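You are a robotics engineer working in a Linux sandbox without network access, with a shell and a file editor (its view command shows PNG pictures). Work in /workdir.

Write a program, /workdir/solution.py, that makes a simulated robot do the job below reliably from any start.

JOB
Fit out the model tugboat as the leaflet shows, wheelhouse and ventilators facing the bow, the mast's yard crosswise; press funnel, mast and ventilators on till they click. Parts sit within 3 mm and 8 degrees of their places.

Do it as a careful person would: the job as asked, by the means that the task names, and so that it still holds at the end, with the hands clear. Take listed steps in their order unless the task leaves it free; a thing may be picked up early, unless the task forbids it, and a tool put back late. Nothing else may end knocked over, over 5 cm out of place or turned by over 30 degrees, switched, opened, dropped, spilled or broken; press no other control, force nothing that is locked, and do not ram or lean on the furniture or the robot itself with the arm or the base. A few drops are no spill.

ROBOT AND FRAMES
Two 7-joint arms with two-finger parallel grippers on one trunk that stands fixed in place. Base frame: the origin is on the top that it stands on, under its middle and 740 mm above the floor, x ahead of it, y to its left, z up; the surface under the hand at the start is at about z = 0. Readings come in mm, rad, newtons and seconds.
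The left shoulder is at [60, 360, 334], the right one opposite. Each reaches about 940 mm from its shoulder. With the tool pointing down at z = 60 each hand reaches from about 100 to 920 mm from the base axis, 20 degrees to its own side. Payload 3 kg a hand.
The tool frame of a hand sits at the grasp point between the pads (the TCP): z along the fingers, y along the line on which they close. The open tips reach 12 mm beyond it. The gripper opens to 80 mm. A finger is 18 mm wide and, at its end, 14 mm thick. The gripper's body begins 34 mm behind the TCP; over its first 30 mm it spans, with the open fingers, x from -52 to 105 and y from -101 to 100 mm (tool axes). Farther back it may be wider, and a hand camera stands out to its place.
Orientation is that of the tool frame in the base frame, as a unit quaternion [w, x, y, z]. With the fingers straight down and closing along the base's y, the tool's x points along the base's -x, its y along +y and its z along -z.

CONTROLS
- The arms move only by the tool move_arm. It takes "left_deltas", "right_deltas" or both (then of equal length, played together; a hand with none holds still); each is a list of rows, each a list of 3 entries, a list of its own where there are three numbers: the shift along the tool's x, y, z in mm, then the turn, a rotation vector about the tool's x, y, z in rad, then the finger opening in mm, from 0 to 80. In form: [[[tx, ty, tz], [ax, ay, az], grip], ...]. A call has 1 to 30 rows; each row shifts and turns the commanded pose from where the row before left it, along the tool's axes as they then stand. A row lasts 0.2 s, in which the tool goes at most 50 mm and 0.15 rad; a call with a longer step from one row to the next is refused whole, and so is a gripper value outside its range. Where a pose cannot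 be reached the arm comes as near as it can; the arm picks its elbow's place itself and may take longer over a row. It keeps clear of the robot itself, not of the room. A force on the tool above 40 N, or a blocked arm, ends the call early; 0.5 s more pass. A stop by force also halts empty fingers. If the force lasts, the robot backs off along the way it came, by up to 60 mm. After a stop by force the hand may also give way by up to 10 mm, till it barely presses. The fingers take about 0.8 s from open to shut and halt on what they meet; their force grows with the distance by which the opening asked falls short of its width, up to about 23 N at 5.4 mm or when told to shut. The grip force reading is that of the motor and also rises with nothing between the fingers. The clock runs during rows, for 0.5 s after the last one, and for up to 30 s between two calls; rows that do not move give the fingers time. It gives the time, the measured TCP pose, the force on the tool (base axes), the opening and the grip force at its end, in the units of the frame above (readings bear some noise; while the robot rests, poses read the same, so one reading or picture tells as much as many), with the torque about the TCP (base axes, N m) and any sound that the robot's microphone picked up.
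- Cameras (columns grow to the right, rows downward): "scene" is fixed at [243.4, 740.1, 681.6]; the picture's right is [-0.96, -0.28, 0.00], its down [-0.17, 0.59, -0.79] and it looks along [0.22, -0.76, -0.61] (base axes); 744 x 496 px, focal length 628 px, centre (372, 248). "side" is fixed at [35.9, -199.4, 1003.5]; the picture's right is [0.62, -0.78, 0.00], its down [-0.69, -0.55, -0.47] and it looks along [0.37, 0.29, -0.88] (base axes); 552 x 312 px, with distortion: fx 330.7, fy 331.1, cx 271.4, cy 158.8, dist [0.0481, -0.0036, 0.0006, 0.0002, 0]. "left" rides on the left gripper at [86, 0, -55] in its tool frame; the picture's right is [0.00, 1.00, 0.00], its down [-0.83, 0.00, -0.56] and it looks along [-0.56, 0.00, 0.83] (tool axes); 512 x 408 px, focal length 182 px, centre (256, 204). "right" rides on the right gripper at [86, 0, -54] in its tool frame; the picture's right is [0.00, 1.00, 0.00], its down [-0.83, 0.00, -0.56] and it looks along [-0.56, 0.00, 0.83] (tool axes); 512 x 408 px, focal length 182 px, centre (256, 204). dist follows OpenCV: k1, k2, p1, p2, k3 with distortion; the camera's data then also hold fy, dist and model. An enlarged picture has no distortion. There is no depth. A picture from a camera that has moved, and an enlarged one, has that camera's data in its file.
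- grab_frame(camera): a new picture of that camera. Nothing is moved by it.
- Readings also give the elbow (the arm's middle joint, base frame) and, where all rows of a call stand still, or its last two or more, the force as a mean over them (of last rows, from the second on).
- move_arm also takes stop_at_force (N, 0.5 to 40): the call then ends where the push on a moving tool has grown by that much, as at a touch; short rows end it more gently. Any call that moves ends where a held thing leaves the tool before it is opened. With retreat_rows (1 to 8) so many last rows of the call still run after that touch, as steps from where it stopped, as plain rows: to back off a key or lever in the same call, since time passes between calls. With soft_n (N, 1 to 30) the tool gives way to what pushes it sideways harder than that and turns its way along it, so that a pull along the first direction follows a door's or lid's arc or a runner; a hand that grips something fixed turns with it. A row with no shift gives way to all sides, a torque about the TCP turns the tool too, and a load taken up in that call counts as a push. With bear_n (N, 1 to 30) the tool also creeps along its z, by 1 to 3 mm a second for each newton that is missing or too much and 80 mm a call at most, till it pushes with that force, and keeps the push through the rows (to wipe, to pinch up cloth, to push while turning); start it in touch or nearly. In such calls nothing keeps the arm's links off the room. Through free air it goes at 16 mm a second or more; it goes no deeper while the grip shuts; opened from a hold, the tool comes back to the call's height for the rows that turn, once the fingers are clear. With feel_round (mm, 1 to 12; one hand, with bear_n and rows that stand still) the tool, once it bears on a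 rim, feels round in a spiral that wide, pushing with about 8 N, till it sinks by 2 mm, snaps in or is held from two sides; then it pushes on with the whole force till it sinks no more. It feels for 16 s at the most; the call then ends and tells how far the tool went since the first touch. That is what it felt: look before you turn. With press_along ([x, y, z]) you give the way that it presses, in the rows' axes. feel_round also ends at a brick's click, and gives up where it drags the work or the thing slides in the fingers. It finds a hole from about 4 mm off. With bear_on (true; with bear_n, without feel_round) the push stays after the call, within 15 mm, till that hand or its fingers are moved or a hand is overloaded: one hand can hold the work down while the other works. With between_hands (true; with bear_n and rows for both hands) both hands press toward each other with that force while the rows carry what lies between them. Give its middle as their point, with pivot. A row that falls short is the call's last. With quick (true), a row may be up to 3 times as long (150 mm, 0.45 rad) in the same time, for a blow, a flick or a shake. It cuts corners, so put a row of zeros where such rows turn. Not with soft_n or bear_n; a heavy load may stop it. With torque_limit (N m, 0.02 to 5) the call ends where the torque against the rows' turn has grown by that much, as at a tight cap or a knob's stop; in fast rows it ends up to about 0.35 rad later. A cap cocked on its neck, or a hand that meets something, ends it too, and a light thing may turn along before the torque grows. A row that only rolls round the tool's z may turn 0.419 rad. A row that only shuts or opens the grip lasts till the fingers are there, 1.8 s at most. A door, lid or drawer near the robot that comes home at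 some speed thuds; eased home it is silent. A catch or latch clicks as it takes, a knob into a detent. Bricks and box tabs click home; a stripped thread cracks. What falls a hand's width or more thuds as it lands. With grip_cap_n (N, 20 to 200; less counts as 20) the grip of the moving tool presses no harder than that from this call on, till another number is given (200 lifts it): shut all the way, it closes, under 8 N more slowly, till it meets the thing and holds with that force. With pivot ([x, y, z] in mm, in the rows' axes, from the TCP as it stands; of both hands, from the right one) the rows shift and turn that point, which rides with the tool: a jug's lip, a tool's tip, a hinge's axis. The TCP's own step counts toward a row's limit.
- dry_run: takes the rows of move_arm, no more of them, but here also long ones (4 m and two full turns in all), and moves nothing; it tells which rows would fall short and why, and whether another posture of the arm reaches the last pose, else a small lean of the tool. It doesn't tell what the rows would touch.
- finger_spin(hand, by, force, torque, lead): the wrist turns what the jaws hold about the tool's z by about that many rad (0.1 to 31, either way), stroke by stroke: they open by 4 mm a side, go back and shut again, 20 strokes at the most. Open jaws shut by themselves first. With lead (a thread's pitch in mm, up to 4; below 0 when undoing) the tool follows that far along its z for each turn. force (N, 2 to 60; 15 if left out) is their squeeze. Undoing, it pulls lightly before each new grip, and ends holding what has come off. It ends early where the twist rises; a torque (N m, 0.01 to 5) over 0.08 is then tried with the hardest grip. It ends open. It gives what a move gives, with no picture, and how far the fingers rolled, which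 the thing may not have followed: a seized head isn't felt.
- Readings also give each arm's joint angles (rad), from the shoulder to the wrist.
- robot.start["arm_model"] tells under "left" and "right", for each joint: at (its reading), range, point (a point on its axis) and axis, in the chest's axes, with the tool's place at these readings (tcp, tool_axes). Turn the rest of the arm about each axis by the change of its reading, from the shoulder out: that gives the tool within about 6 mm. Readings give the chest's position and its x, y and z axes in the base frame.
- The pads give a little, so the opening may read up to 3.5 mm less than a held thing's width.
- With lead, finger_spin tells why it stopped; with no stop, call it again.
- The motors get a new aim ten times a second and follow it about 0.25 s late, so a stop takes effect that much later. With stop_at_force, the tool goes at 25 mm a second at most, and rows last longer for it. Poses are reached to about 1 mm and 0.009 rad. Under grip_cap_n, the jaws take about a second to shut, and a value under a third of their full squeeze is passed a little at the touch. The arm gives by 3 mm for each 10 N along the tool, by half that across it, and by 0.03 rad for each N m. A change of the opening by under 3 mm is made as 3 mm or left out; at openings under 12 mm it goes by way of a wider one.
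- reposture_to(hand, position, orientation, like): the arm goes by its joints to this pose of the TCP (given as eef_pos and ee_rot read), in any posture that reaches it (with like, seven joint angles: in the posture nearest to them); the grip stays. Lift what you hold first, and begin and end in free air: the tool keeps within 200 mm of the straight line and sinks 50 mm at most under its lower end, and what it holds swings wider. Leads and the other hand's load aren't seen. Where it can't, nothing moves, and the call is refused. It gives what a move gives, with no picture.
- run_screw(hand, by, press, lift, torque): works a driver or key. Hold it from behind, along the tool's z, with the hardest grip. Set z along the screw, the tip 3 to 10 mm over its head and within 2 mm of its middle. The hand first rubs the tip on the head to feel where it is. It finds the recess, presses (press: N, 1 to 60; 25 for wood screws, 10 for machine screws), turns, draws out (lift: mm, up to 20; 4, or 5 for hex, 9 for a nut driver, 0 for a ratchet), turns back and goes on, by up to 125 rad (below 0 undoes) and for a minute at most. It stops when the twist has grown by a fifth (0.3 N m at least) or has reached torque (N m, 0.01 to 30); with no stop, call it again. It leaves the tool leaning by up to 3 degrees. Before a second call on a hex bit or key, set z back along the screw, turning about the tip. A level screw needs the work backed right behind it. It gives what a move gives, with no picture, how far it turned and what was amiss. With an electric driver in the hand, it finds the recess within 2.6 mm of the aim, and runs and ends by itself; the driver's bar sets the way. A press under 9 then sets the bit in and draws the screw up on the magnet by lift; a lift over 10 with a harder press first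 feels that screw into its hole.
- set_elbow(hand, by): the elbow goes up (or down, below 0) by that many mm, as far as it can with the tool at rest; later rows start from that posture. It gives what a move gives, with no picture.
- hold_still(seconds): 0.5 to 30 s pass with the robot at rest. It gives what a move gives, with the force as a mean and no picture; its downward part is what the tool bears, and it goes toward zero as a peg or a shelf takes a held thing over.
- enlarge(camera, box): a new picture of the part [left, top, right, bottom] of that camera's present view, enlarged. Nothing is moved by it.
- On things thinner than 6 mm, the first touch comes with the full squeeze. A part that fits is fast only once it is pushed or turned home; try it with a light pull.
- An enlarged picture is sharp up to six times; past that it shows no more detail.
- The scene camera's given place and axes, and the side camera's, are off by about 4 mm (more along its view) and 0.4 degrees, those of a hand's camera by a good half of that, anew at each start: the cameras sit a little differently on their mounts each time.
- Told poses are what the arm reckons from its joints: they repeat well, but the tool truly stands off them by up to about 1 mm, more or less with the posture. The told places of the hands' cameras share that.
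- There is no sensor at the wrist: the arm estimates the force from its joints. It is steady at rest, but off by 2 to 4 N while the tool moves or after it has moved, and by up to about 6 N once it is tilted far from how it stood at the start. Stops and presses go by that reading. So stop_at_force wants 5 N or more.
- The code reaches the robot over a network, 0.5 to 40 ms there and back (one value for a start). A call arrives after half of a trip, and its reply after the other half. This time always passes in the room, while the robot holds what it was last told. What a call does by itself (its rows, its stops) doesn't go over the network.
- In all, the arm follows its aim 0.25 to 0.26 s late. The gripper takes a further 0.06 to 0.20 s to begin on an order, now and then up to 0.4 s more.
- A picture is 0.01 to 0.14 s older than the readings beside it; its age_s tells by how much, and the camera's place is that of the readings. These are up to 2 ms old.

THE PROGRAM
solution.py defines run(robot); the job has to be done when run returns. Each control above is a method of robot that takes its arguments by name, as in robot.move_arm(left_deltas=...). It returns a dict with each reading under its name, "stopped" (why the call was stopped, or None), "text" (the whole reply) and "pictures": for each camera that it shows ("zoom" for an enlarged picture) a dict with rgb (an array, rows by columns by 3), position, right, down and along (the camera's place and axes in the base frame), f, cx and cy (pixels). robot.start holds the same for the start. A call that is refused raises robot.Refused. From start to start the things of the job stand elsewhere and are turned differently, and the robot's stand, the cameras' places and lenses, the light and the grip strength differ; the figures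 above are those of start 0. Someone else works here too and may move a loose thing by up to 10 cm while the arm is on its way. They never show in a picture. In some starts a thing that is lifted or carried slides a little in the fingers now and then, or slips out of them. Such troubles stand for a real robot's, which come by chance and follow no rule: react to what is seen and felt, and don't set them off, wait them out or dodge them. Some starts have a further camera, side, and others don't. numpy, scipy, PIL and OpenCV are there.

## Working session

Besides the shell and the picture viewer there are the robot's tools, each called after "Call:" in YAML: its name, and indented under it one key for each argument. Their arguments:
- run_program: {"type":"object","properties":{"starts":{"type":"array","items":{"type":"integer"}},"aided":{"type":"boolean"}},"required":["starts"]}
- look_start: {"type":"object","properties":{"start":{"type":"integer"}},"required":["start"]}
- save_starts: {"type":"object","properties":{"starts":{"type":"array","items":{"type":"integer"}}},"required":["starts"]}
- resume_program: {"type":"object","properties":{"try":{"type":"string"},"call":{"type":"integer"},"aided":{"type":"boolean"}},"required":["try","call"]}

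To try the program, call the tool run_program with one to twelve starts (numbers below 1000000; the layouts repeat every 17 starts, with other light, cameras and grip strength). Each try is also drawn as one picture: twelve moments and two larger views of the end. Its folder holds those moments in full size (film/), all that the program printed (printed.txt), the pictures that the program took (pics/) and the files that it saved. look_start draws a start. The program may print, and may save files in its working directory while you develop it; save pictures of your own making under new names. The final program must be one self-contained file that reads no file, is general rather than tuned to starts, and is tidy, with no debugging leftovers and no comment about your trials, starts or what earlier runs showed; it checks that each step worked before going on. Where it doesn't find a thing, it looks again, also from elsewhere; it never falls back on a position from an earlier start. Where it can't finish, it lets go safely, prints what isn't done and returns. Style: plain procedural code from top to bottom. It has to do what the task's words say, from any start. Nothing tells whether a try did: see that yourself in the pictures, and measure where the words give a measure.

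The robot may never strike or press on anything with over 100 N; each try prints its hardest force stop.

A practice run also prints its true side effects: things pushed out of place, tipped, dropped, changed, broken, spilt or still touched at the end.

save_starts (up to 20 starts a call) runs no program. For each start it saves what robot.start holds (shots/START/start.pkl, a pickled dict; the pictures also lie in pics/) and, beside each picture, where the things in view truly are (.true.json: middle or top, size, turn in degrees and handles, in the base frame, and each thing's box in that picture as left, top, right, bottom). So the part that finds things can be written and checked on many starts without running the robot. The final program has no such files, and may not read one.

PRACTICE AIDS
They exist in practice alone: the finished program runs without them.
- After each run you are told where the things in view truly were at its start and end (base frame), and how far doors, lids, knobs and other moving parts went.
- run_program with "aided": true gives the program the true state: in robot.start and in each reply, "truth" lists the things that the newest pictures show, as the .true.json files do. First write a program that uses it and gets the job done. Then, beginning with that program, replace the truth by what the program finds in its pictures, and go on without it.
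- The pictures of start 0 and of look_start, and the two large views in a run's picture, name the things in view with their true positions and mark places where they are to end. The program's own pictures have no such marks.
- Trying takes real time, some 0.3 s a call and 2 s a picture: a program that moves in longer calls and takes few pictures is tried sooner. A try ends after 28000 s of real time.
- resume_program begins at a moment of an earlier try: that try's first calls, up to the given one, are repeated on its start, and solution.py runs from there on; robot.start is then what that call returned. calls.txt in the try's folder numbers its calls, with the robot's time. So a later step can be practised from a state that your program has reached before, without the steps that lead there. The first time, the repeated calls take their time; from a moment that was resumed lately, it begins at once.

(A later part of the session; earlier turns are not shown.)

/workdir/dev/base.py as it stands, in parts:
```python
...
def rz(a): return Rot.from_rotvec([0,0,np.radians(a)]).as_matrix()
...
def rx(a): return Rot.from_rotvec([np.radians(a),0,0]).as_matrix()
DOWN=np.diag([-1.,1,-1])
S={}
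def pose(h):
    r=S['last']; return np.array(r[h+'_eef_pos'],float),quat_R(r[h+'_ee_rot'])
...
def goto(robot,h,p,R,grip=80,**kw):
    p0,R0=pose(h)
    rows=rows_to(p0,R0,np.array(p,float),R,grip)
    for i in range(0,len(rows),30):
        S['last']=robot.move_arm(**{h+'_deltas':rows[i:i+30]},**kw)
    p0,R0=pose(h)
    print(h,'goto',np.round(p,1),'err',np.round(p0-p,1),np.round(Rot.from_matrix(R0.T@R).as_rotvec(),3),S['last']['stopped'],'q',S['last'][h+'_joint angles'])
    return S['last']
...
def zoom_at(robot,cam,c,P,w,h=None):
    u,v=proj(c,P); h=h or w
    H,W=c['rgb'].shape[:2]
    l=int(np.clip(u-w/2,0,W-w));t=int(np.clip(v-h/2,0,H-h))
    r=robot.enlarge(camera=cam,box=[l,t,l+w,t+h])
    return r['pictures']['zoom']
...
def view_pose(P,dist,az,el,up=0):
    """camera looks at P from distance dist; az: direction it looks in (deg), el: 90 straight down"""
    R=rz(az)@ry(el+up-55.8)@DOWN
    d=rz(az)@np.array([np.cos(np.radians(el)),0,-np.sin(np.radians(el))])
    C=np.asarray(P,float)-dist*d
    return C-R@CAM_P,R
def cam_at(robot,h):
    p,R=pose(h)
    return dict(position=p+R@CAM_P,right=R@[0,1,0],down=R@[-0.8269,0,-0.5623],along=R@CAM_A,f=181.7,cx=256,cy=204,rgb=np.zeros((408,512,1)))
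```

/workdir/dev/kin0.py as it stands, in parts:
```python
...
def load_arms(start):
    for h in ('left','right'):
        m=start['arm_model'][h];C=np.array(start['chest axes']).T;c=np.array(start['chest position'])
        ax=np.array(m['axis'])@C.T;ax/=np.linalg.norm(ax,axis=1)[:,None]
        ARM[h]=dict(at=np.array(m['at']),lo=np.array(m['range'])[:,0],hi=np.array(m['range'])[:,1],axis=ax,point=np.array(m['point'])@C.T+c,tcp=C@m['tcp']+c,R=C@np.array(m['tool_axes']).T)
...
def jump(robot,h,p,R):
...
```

Call:
run_program:
  starts: [0]

```text
start 0: the program ran to its end; ended at 23 s after 24 calls; force stops 0; side effects: none; picture: runs/005_start0/film.png
truly, at the start (base frame, mm): deckhouse middle [242.0, 92.0, 27.0], turned 15.0 degrees; wheelhouse middle [288.0, -250.0, 34.0], turned 122.0 degrees; towing winch middle [446.0, -273.0, 24.0], turned 34.0 degrees; lifeboat middle [253.0, -137.0, 23.0], turned -148.0 degrees; funnel middle [406.0, 280.0, 20.0], turned 168.0 degrees; cowl ventilator middle [370.0, 265.0, 16.0], turned 126.0 degrees; cowl ventilator middle [256.0, 22.0, 16.0], turned 22.0 degrees; mast middle [237.0, -52.0, 14.0], turned -133.0 degrees; tugboat leaflet middle [614.0, 0.0, 133.0], turned -89.0 degrees; tugboat hull middle [410.0, -9.0, 47.0], turned -90.0 degrees; green project board middle [355.0, -9.0, 9.0], turned -90.0 degrees
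truly, at the end (base frame, mm): deckhouse middle [242.0, 92.0, 27.0], turned 15.0 degrees; wheelhouse middle [288.0, -250.0, 34.0], turned 122.0 degrees; towing winch middle [446.0, -273.0, 24.0], turned 34.0 degrees; lifeboat middle [253.0, -137.0, 23.0], turned -148.0 degrees; funnel middle [406.0, 280.0, 20.0], turned 168.0 degrees; cowl ventilator middle [370.0, 265.0, 16.0], turned 126.0 degrees; cowl ventilator middle [256.0, 22.0, 16.0], turned 22.0 degrees; mast middle [237.0, -52.0, 14.0], turned -133.0 degrees; tugboat hull middle [410.0, -9.0, 47.0], turned -90.0 degrees; green project board middle [355.0, -9.0, 9.0], turned -90.0 degrees; tugboat leaflet middle [614.0, 0.0, 133.0], turned -89.0 degrees
left goto [400 420 340] err [ 0.  -0.8 -1. ] [-0.004  0.004  0.   ] None q [-0.052, -0.654, -0.112, 2.663, -0.072, 1.129, -0.11]
right jump [330. -40. 250.] err [-0.5 -0.1  0.2] None [ 0.87 -0.27 -0.    2.6  -0.    0.81  0.87] [-0.03 -0.    0.03 -0.    0.01  0.   -0.  ] t 3.7
left jump [330. 148. 310.] err [ 0.4 -0.1  0.5] None [ 0.45 -0.78 -0.01  2.94  0.88  0.86 -1.69] [ 0.02  0.   -0.02 -0.   -0.01 -0.01  0.01] t 6.6
right jump [330. -40. 250.] err [-0.2 -0.1 -0.1] None [ 0.87 -0.27  0.    2.6   0.    0.81 -0.7 ] [ 0.01 -0.   -0.01  0.   -0.01 -0.    0.  ] t 9.6
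right goto [329.8 -40.1 249.9] err [0.  0.1 0. ] [0. 0. 0.] None q [0.883, -0.272, -0.012, 2.601, -0.005, 0.812, -0.698]
right goto [329.8 -40.  249.9] err [ 0.  -0.1  0. ] [0. 0. 0.] None q [0.883, -0.272, -0.012, 2.601, -0.005, 0.812, -0.698]
time: 11.7
left_eef_pos: [330.5, 148.0, 310.3]
left_ee_rot: [0.247, 0.663, 0.663, -0.246]
left_wrist_force: [1.6, 0.5, -1.3]
left_mean force: [1.77, 0.66, -1.5]
left_moment: [-0.05, 0.09, -0.4]
left_finger_gap: 80.2
left_grip_force: 0.1
left_joint angles: [0.468, -0.784, -0.031, 2.939, 0.866, 0.852, -1.677]
left_elbow: [-85.8, 436.0, 615.9]
right_eef_pos: [329.8, -40.1, 249.9]
right_ee_rot: [-0.001, 0.708, -0.706, 0.0]
right_wrist_force: [1.0, -0.4, -0.9]
right_mean force: [1.1, -0.47, -0.86]
right_moment: [-0.12, -0.09, 0.13]
right_finger_gap: 0.0
right_grip_force: 17.9
right_joint angles: [0.883, -0.272, -0.012, 2.601, -0.005, 0.812, -0.698]
right_elbow: [57.0, -365.0, 660.9]
right joints allow a turn about the tool's z of: [3.491, -3.665]
chest position: [0.2, -0.1, 334.0]
chest axes: [[1.0, 0.0, 0.0], [0.0, 1.0, 0.0], [0.0, 0.0, 1.0]]
right goto [329.8 -40.1 249.9] err [0. 0. 0.] [0. 0. 0.] None q [0.883, -0.272, -0.012, 2.601, -0.005, 0.812, -0.698]
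right goto [329.8 -40.1 249.9] err [0. 0. 0.] [0. 0. 0.] None q [0.883, -0.272, -0.012, 2.601, -0.005, 0.812, -0.698]
right goto [329.8 -40.1 249.9] err [ 0.   0.  -0.1] [0. 0. 0.] None q [0.883, -0.272, -0.012, 2.601, -0.005, 0.812, -0.698]
right jump [330. -40. 250.] err [-0.1  0.3 -0.4] None [ 0.87 -0.27 -0.    2.6   0.    0.81 -2.1 ] [ 0.    0.   -0.    0.    0.   -0.   -0.01] t 17.7
right jump [330. -40. 250.] err [-0.1  0.1  0.1] None [ 0.63 -0.31 -0.03  2.85  1.88  0.94 -2.54] [ 0.01 -0.   -0.01 -0.   -0.01 -0.   -0.  ] t 21.1
right jump [330. -40. 250.] err [-0.5  0.5  0. ] None [ 0.59 -0.31  0.01  2.86  1.88  0.95 -3.32] [ 0.01  0.   -0.01 -0.    0.    0.   -0.01] t 22.9
```

```bash
cd /workdir; cat > dev/grid.py <<'E'
import numpy as np,cv2
def proj(c,P):
    d=np.asarray(P,float)-c['position']
    z=d@c['along']
    return np.stack([c['cx']+c['f']*(d@c['right'])/z,c['cy']+c['f']*(d@c['down'])/z],-1)
def rect(c,O,U,V,ur,vr,res,step,gain=1.2,lines=True):
    us=np.arange(ur[0],ur[1],res);vs=np.arange(vr[0],vr[1],res)
    A,B=np.meshgrid(us,vs)
    uv=proj(c,np.asarray(O)+A[...,None]*np.asarray(U)+B[...,None]*np.asarray(V)).astype(np.float32)-0.5
    im=cv2.remap(c['rgb'][:,:,::-1].copy(),uv[...,0],uv[...,1],cv2.INTER_CUBIC)
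    im=np.clip(255*(im/255.*gain)**0.8,0,255).astype(np.uint8)
    o=im.copy()
    for u in range(int(np.ceil(ur[0]/step)*step),int(ur[1]),step):
        r=int(round((u-ur[0])/res));cv2.line(o,(r,0),(r,5000),(255,0,255),1);cv2.putText(im,str(u),(r+1,10),0,0.35,(0,255,255));cv2.putText(o,str(u),(r+1,10),0,0.35,(0,255,255))
    for v in range(int(np.ceil(vr[0]/step)*step),int(vr[1]),step):
        r=int(round((v-vr[0])/res));cv2.line(o,(0,r),(5000,r),(255,0,255),1);cv2.putText(im,str(v),(1,r-1),0,0.35,(0,255,255));cv2.putText(o,str(v),(1,r-1),0,0.35,(0,255,255))
    return cv2.addWeighted(im,0.6,o,0.4,0) if lines else im
def tile(ims,cols,out):
    h=max(i.shape[0] for i in ims);w=max(i.shape[1] for i in ims)
    ims=[np.pad(i,((0,h-i.shape[0]),(0,w-i.shape[1]),(0,0))) for i in ims]
    while len(ims)%cols: ims.append(np.zeros_like(ims[0]))
    cv2.imwrite(out,np.vstack([np.hstack(ims[i:i+cols]) for i in range(0,len(ims),cols)]))
E
python3 - <<'E'
import sys;sys.path.insert(0,'dev')
from grid import *;import pickle
D=pickle.load(open('runs/005_start0/hand.pkl','rb'))
ims=[]
for i,(tag,z,L,(p,R),g) in enumerate(D):
    print(i,tag,g)
    if tag.startswith('own') or tag=='front': ims.append(cv2.resize(z['rgb'][:,:,::-1],(500,400)));continue
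    U=R[:,0] if abs(R[0,0])>0.7 else R[:,1]
    if tag=='whole': ims.append(rect(z,p,U,R[:,2],(-150,150),(-210,30),0.6,20))
    else: ims.append(rect(z,p,U,R[:,2],(-62.5,62.5),(-75,25),0.25,10))
tile(ims,4,'/tmp/m.png')
E
```

```text
0 whole 80.2
1 fingers 80.2
2 whole 80.2
3 fingers 80.2
4 shut 0.0
5 own shut 0.0
6 20 20.1
7 own 20 20.1
8 whole 80.2
9 fingers 80.2
10 front 80.2
11 front 80.2
```

View /tmp/m.png

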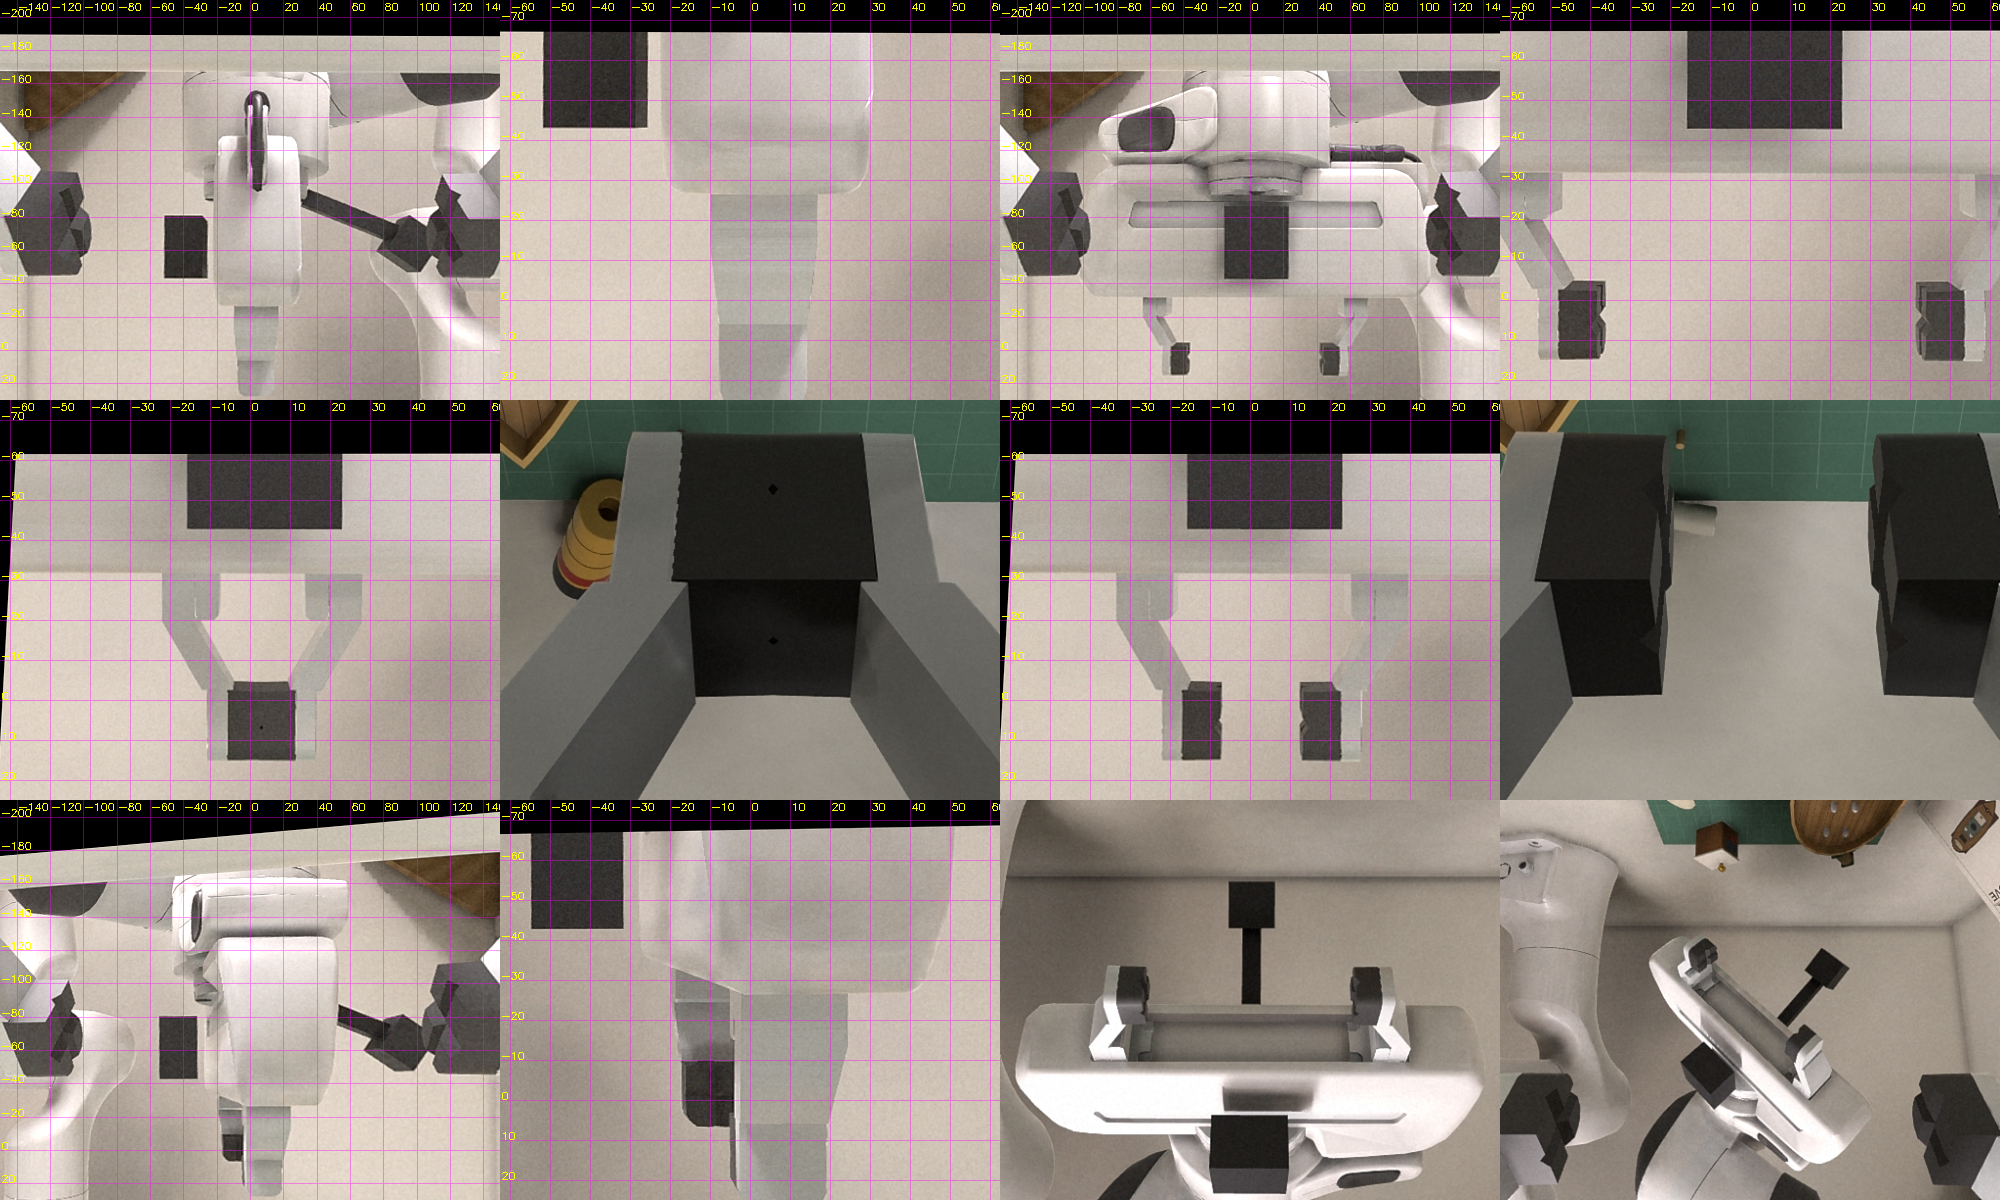

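```bash
cd /workdir
cat dev/base.py dev/kin0.py > solution.py; cat >> solution.py <<'E'
def run(robot):
    S['last']=robot.start; load_arms(robot.start)
    D=[]
    def snap(h,P,w,tag):
        z=zoom_at(robot,h,cam_at(robot,h),P,w,int(w*0.8)); D.append((tag,h,z,pose('left'),pose('right'),S['last']['right_finger_gap']))
    def grip(g):
        S['last']=robot.move_arm(right_deltas=[[[0,0,0],[0,0,0],g]]*3)
    park=lambda: jump(robot,'left',np.array([400,480,330.]),DOWN)
    park()
    # hull views
    for c in ([410,-100,70],[410,-9,70],[410,90,70]):
        for az,el,d in ((0,85,200),(0,50,210),(80,55,210),(-60,55,210),(170,65,210)):
            p,R=view_pose(c,d,az,el,-12)
            if jump(robot,'right',p,R): snap('right',c,150,'hull')
    P=np.array([300,-40,220.])
    jobs=[('deckhouse',[242,92,40],15,[0,0,14],150,70),('wheelhouse',[288,-250,50],122-90,[0,0,16],85,60),('winch',[446,-273,38],34,[0,0,14],70,50),
          ('lifeboat',[253,-137,37],-148+90+180,[0,0,14],80,50),('vent',[262,24,24],20,[0,0,8],70,30),('mast',[232,-32,23],103,[0,0,8],150,40),('funnel',[408,286,27],74,[0,0,8],90,45)]
    for name,c,yaw,off,w,op in jobs:
        c=np.array(c,float);R=rz(yaw)@DOWN
        jump(robot,'right',c+[0,0,150],R);grip(op)
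        goto(robot,'right',c+[0,0,20],R,op);goto(robot,'right',c,R,op);grip(0)
        print(name,S['last']['right_finger_gap'],S['last']['right_grip_force'])
        goto(robot,'right',c+[0,0,150],R,0)
        jump(robot,'right',P,DOWN)
        snap('right',P+R@np.array(off),int(w*1.6),name)
        p,Rl=view_pose(P-[0,0,10],200,-90,5,-8)
        jump(robot,'left',p,Rl)
        for Rr in (rz(-90)@DOWN,rz(-45)@DOWN,DOWN,rz(45)@DOWN,rz(90)@DOWN,rz(170)@DOWN,rx(65)@rz(90)@DOWN,rx(50)@rz(170)@DOWN,rx(-40)@rz(90)@DOWN):
            if jump(robot,'right',P,Rr): snap('left',P+Rr@np.array(off),w,name)
        jump(robot,'right',P,DOWN)
        park()
        jump(robot,'right',c+[0,0,150],R)
        goto(robot,'right',c+[0,0,20],R,0);goto(robot,'right',c+[0,0,1],R,0);grip(op);goto(robot,'right',c+[0,0,150],R,op)
    pickle.dump(D,open('views.pkl','wb'))
E
```

```text
(no output)
```

Call:
run_program:
  starts: [0]
  aided: true

```text
start 0: the program ran to its end; ended at 348 s after 230 calls; force stops 0; side effects: none; picture: runs/006_start0/film.png
truly, at the start (base frame, mm): deckhouse middle [242.0, 92.0, 27.0], turned 15.0 degrees; wheelhouse middle [288.0, -250.0, 34.0], turned 122.0 degrees; towing winch middle [446.0, -273.0, 24.0], turned 34.0 degrees; lifeboat middle [253.0, -137.0, 23.0], turned -148.0 degrees; funnel middle [406.0, 280.0, 20.0], turned 168.0 degrees; cowl ventilator middle [370.0, 265.0, 16.0], turned 126.0 degrees; cowl ventilator middle [256.0, 22.0, 16.0], turned 22.0 degrees; mast middle [237.0, -52.0, 14.0], turned -133.0 degrees; tugboat leaflet middle [614.0, 0.0, 133.0], turned -89.0 degrees; tugboat hull middle [410.0, -9.0, 47.0], turned -90.0 degrees; green project board middle [355.0, -9.0, 9.0], turned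 -90.0 degrees
truly, at the end (base frame, mm): deckhouse middle [242.0, 92.0, 27.0], turned 15.0 degrees; wheelhouse middle [288.0, -250.0, 34.0], turned 122.0 degrees; towing winch middle [446.0, -273.0, 24.0], turned 34.0 degrees; lifeboat middle [252.0, -137.0, 23.0], turned -148.0 degrees; funnel middle [406.0, 280.0, 20.0], turned 170.0 degrees; cowl ventilator middle [370.0, 265.0, 16.0], turned 126.0 degrees; cowl ventilator middle [256.0, 22.0, 16.0], turned 21.0 degrees; mast middle [236.0, -51.0, 14.0], turned -133.0 degrees; tugboat hull middle [410.0, -9.0, 47.0], turned -90.0 degrees; green project board middle [355.0, -9.0, 9.0], turned -90.0 degrees; tugboat leaflet middle [614.0, 0.0, 133.0], turned -89.0 degrees
 0.2 0.1] [-0.006  0.001 -0.   ] None q [1.049, 0.953, 0.037, 1.353, -0.045, 0.834, -0.19]
right goto [408. 286.  27.] err [-0.2  0.2  0.6] [0.    0.    0.001] None q [1.045, 0.993, 0.042, 1.332, -0.045, 0.819, -0.194]
funnel 27.0 22.9
right goto [408. 286. 177.] err [-0.1 -1.2 -0.9] [ 0.002  0.001 -0.   ] None q [1.051, 0.738, 0.033, 1.379, -0.024, 1.023, -0.204]
right jump [300. -40. 220.] err [ 0.2 -0.2  0.4] None [ 0.93 -0.27 -0.    2.69 -0.    0.72  0.93] [ 0.01  0.   -0.01 -0.   -0.    0.    0.  ] t 305.4
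left jump [300.  68. 273.] err [-0.5 -0.4 -0.3] None [ 0.72 -0.58 -0.02  2.96  1.62  0.7  -2.2 ] [-0.01 -0.    0.02  0.    0.01  0.    0.  ] t 308.7
right jump [300. -40. 220.] err [ 0.2 -0.1  0. ] None [ 1.49 -0.32 -0.58  2.68 -0.25  0.74 -3.6 ] [ 0.  0. -0. -0.  0.  0.  0.] t 315.6
right jump [300. -40. 220.] err [-0.1 -0.2  0.3] None [ 0.77 -0.27  0.16  2.69  0.06  0.72  1.67] [-0.02 -0.    0.02 -0.    0.01  0.   -0.01] t 323.4
right jump [300. -40. 220.] err [-0.2  0.3  0. ] None [ 0.93 -0.27 -0.    2.69 -0.    0.72  0.93] [-0.02  0.    0.02 -0.    0.    0.    0.  ] t 325.2
right jump [300. -40. 220.] err [ 0.1 -0.6 -0.1] None [ 0.93 -0.27  0.    2.69  0.    0.72  0.14] [-0.  0.  0.  0.  0.  0.  0.] t 327.1
right jump [300. -40. 220.] err [-0.2 -0.6 -0.2] None [ 0.93 -0.27  0.    2.69  0.    0.72 -0.64] [ 0.03 -0.   -0.03  0.   -0.01 -0.01  0.01] t 328.9
right jump [300. -40. 220.] err [0.1 0.1 0.5] None [ 0.93 -0.27 -0.    2.69 -0.    0.72 -2.04] [ 0.02 -0.   -0.02 -0.   -0.01  0.    0.01] t 331.7
refused it found no way there; nothing moved
refused it found no way there; nothing moved
refused it found no way there; nothing moved
right jump [300. -40. 220.] err [ 0.2 -0.5 -0.3] None [ 0.93 -0.27 -0.    2.69 -0.    0.72  0.93] [-0.03 -0.    0.03  0.    0.01 -0.01 -0.01] t 336.6
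left jump [400. 480. 330.] err [-0.4  0.3 -0.1] None [-0.34 -0.58 -0.    2.64 -0.    1.09 -0.34] [ 0.01  0.   -0.01 -0.   -0.01  0.    0.01] t 339.9
right jump [408. 286. 177.] err [-0.4 -0.2  0. ] None [ 1.08  0.74 -0.01  1.37  0.    1.03 -0.22] [-0.04 -0.    0.05  0.   -0.04 -0.    0.02] t 342.8
right goto [408. 286.  47.] err [1.5 0.2 0.5] [ 0.002  0.004 -0.002] None q [1.061, 0.953, 0.017, 1.351, -0.016, 0.834, -0.208]
right goto [408. 286.  28.] err [-0.5 -0.4  0.6] [-0.004 -0.005 -0.   ] None q [1.066, 0.991, 0.014, 1.333, -0.023, 0.822, -0.201]
right goto [408. 286. 177.] err [-0.6 -0.7  0.2] [ 0.  0. -0.] None q [1.051, 0.738, 0.035, 1.375, -0.028, 1.028, -0.199]
```

```bash
cd /workdir; grep -v "None" runs/006_start0/printed.txt | cut -c1-250; python3 - <<'E'
import sys;sys.path.insert(0,'dev')
from grid import *;import pickle
D=pickle.load(open('runs/006_start0/views.pkl','rb'))
def g(i,d):
    im=np.clip(255*(d[2]['rgb'][:,:,::-1]/255.*1.2)**0.8,0,255).astype(np.uint8)
    im=cv2.resize(cv2.rotate(im,cv2.ROTATE_180),(330,263),interpolation=cv2.INTER_AREA);cv2.putText(im,str(i),(3,14),0,0.5,(255,0,255));return im
tile([g(i,d) for i,d in enumerate(D) if d[0] in('deckhouse','wheelhouse','winch')],6,'/tmp/m0.png')
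tile([g(i,d) for i,d in enumerate(D) if d[0] in('lifeboat','vent','mast')],6,'/tmp/m1.png')
tile([g(i,d) for i,d in enumerate(D) if d[0] in('hull','funnel')],6,'/tmp/m2.png')
E
```

```text
right no ik [398.  12. 207.]
right no ik [398. 111. 207.]
deckhouse 51.7 23.2
refused it found no way there; nothing moved
refused it found no way there; nothing moved
refused it found no way there; nothing moved
refused it found no way there; nothing moved
refused it found no way there; nothing moved
right no ik [ 288. -250.  200.]
wheelhouse 36.1 22.8
refused it found no way there; nothing moved
refused it found no way there; nothing moved
refused it found no way there; nothing moved
refused it found no way there; nothing moved
refused it found no way there; nothing moved
right no ik [ 288. -250.  200.]
winch 33.4 23.6
refused it found no way there; nothing moved
refused it found no way there; nothing moved
refused it found no way there; nothing moved
refused it found no way there; nothing moved
refused it found no way there; nothing moved
right no ik [ 253. -137.  187.]
lifeboat 22.0 23.3
refused it found no way there; nothing moved
refused it found no way there; nothing moved
refused it found no way there; nothing moved
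refused it found no way there; nothing moved
refused it found no way there; nothing moved
refused it found no way there; nothing moved
right no ik [ 253. -137.  187.]
vent 12.2 22.9
refused it found no way there; nothing moved
refused it found no way there; nothing moved
refused it found no way there; nothing moved
refused it found no way there; nothing moved
refused it found no way there; nothing moved
refused it found no way there; nothing moved
refused it found no way there; nothing moved
mast 11.0 23.0
refused it found no way there; nothing moved
refused it found no way there; nothing moved
refused it found no way there; nothing moved
refused it found no way there; nothing moved
refused it found no way there; nothing moved
funnel 27.0 22.9
refused it found no way there; nothing moved
refused it found no way there; nothing moved
refused it found no way there; nothing moved
```

View /tmp/m0.png

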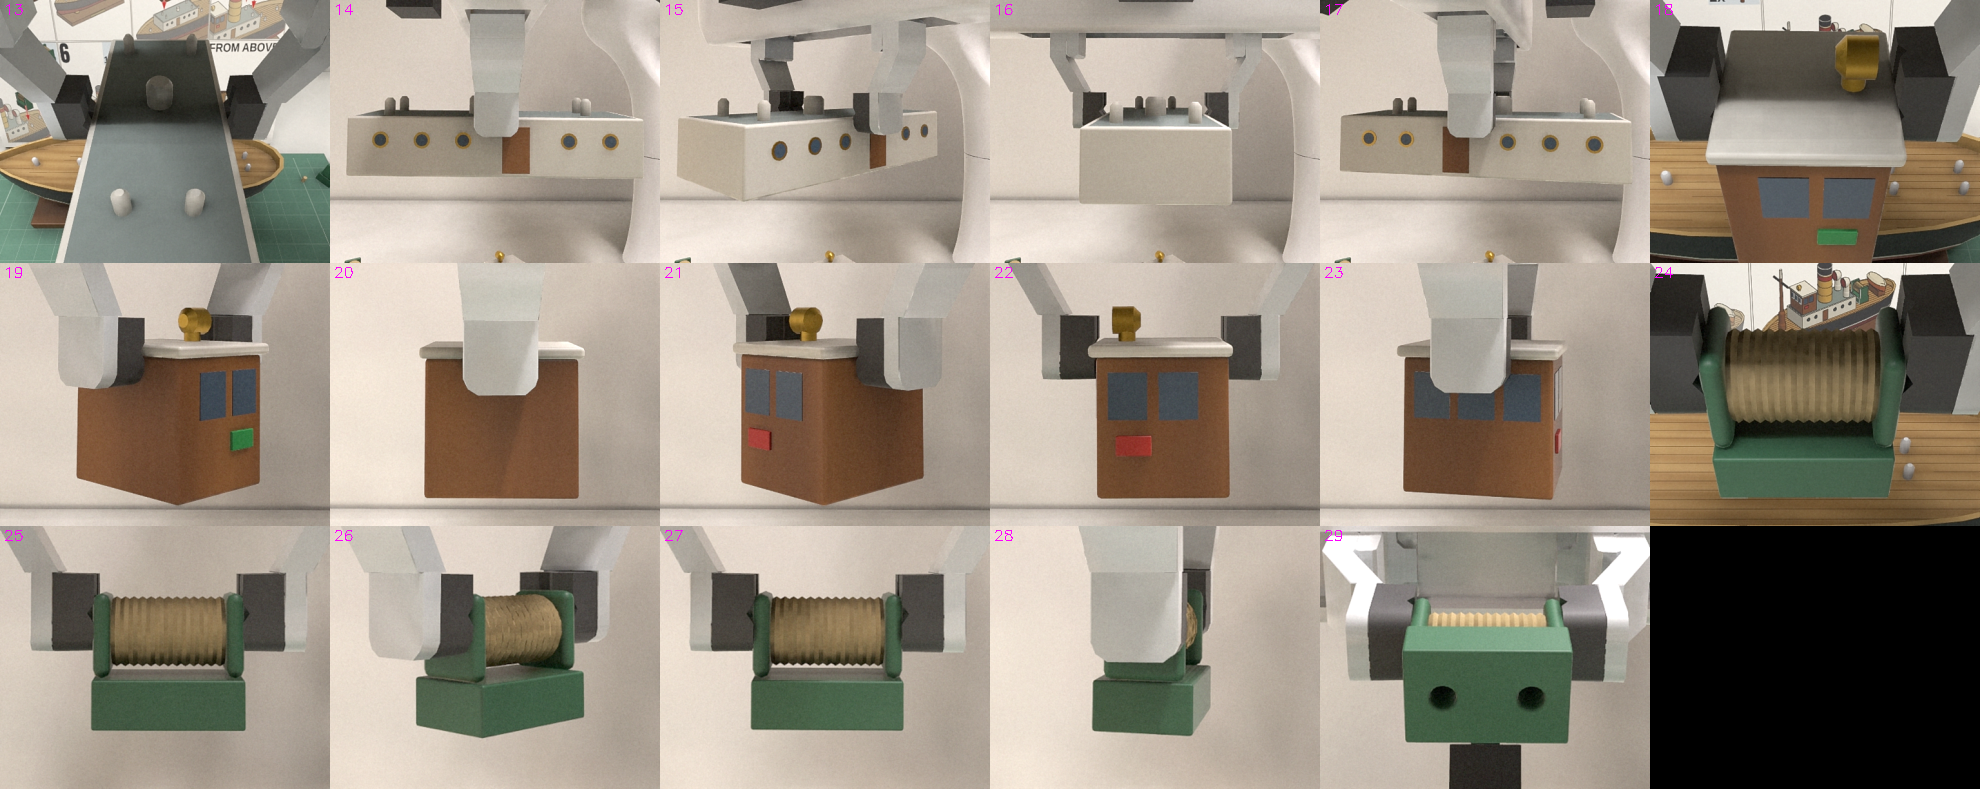

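View /tmp/m1.png

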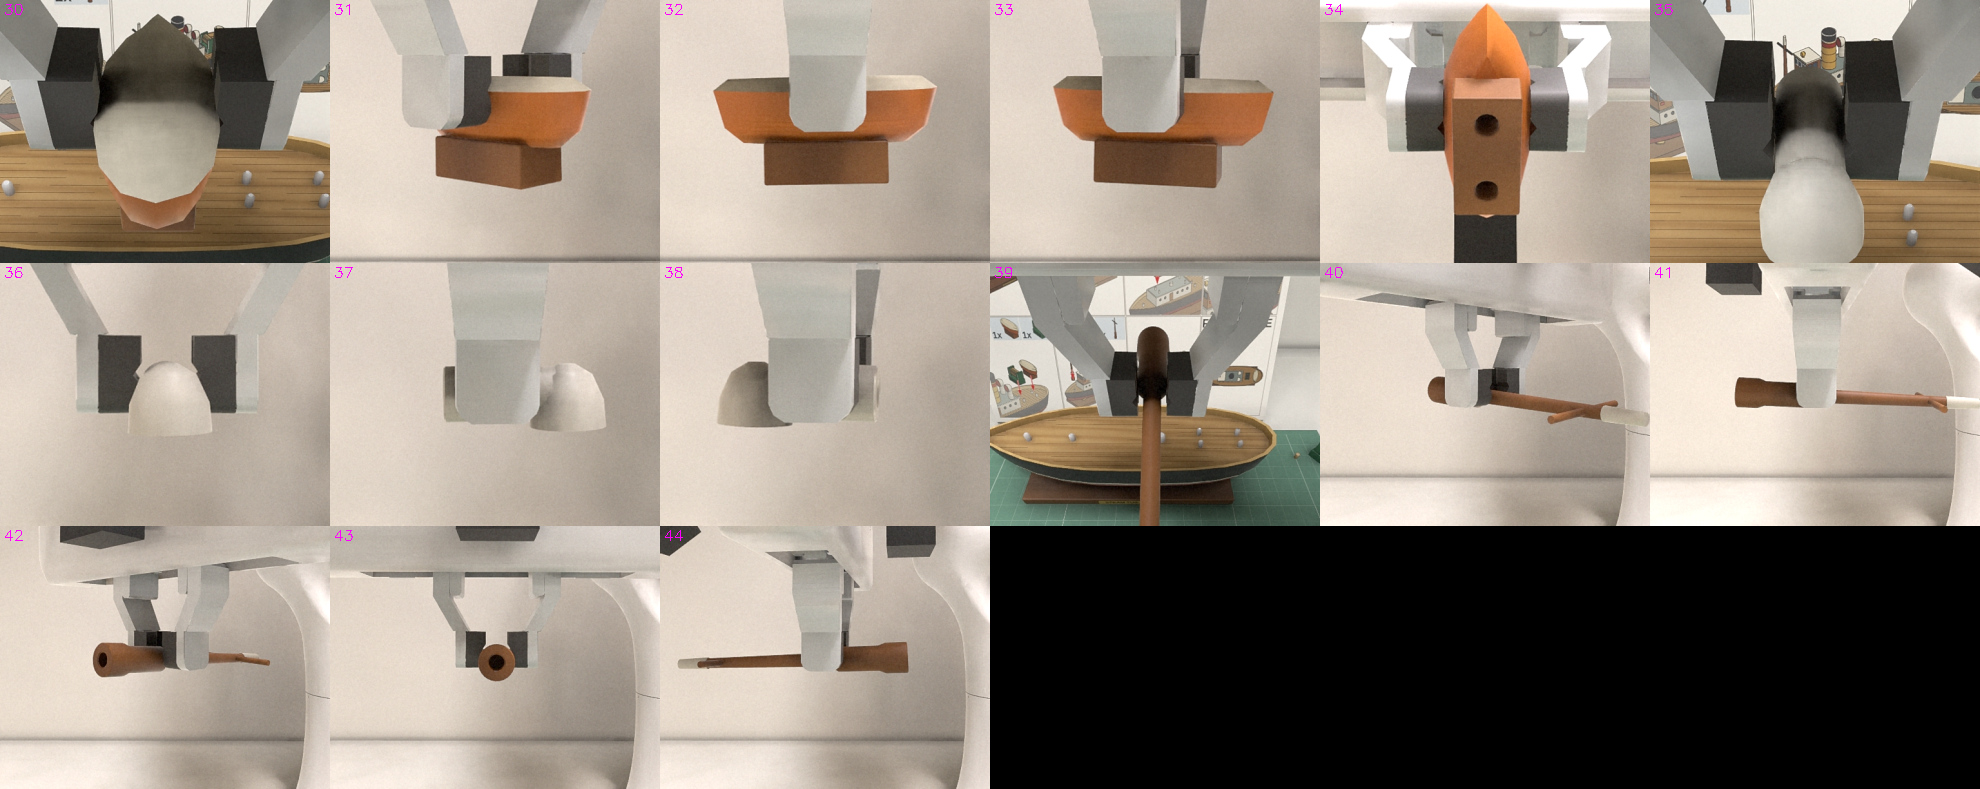

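```bash
cd /workdir; python3 - <<'E'
import sys;sys.path.insert(0,'dev')
from grid import *;import pickle
D=pickle.load(open('runs/006_start0/views.pkl','rb'))
ims=[]
for i,w,st in ((14,70,10),(16,35,5),(20,35,5),(22,35,5),(25,25,5),(28,25,5),(32,35,5),(36,20,2),(37,25,5),(41,85,10),(43,20,2),(44,85,10)):
    tag,h,z,L,(p,R),g=D[i]
    U=R[:,0] if abs(R[0,0])>0.7 else R[:,1]
    ims.append(rect(z,p,U,R[:,2],(-w,w),(12-w*0.8,12+w*0.8),2*w/500,st))
tile(ims,4,'/tmp/m.png')
E
```

```text
(no output)
```

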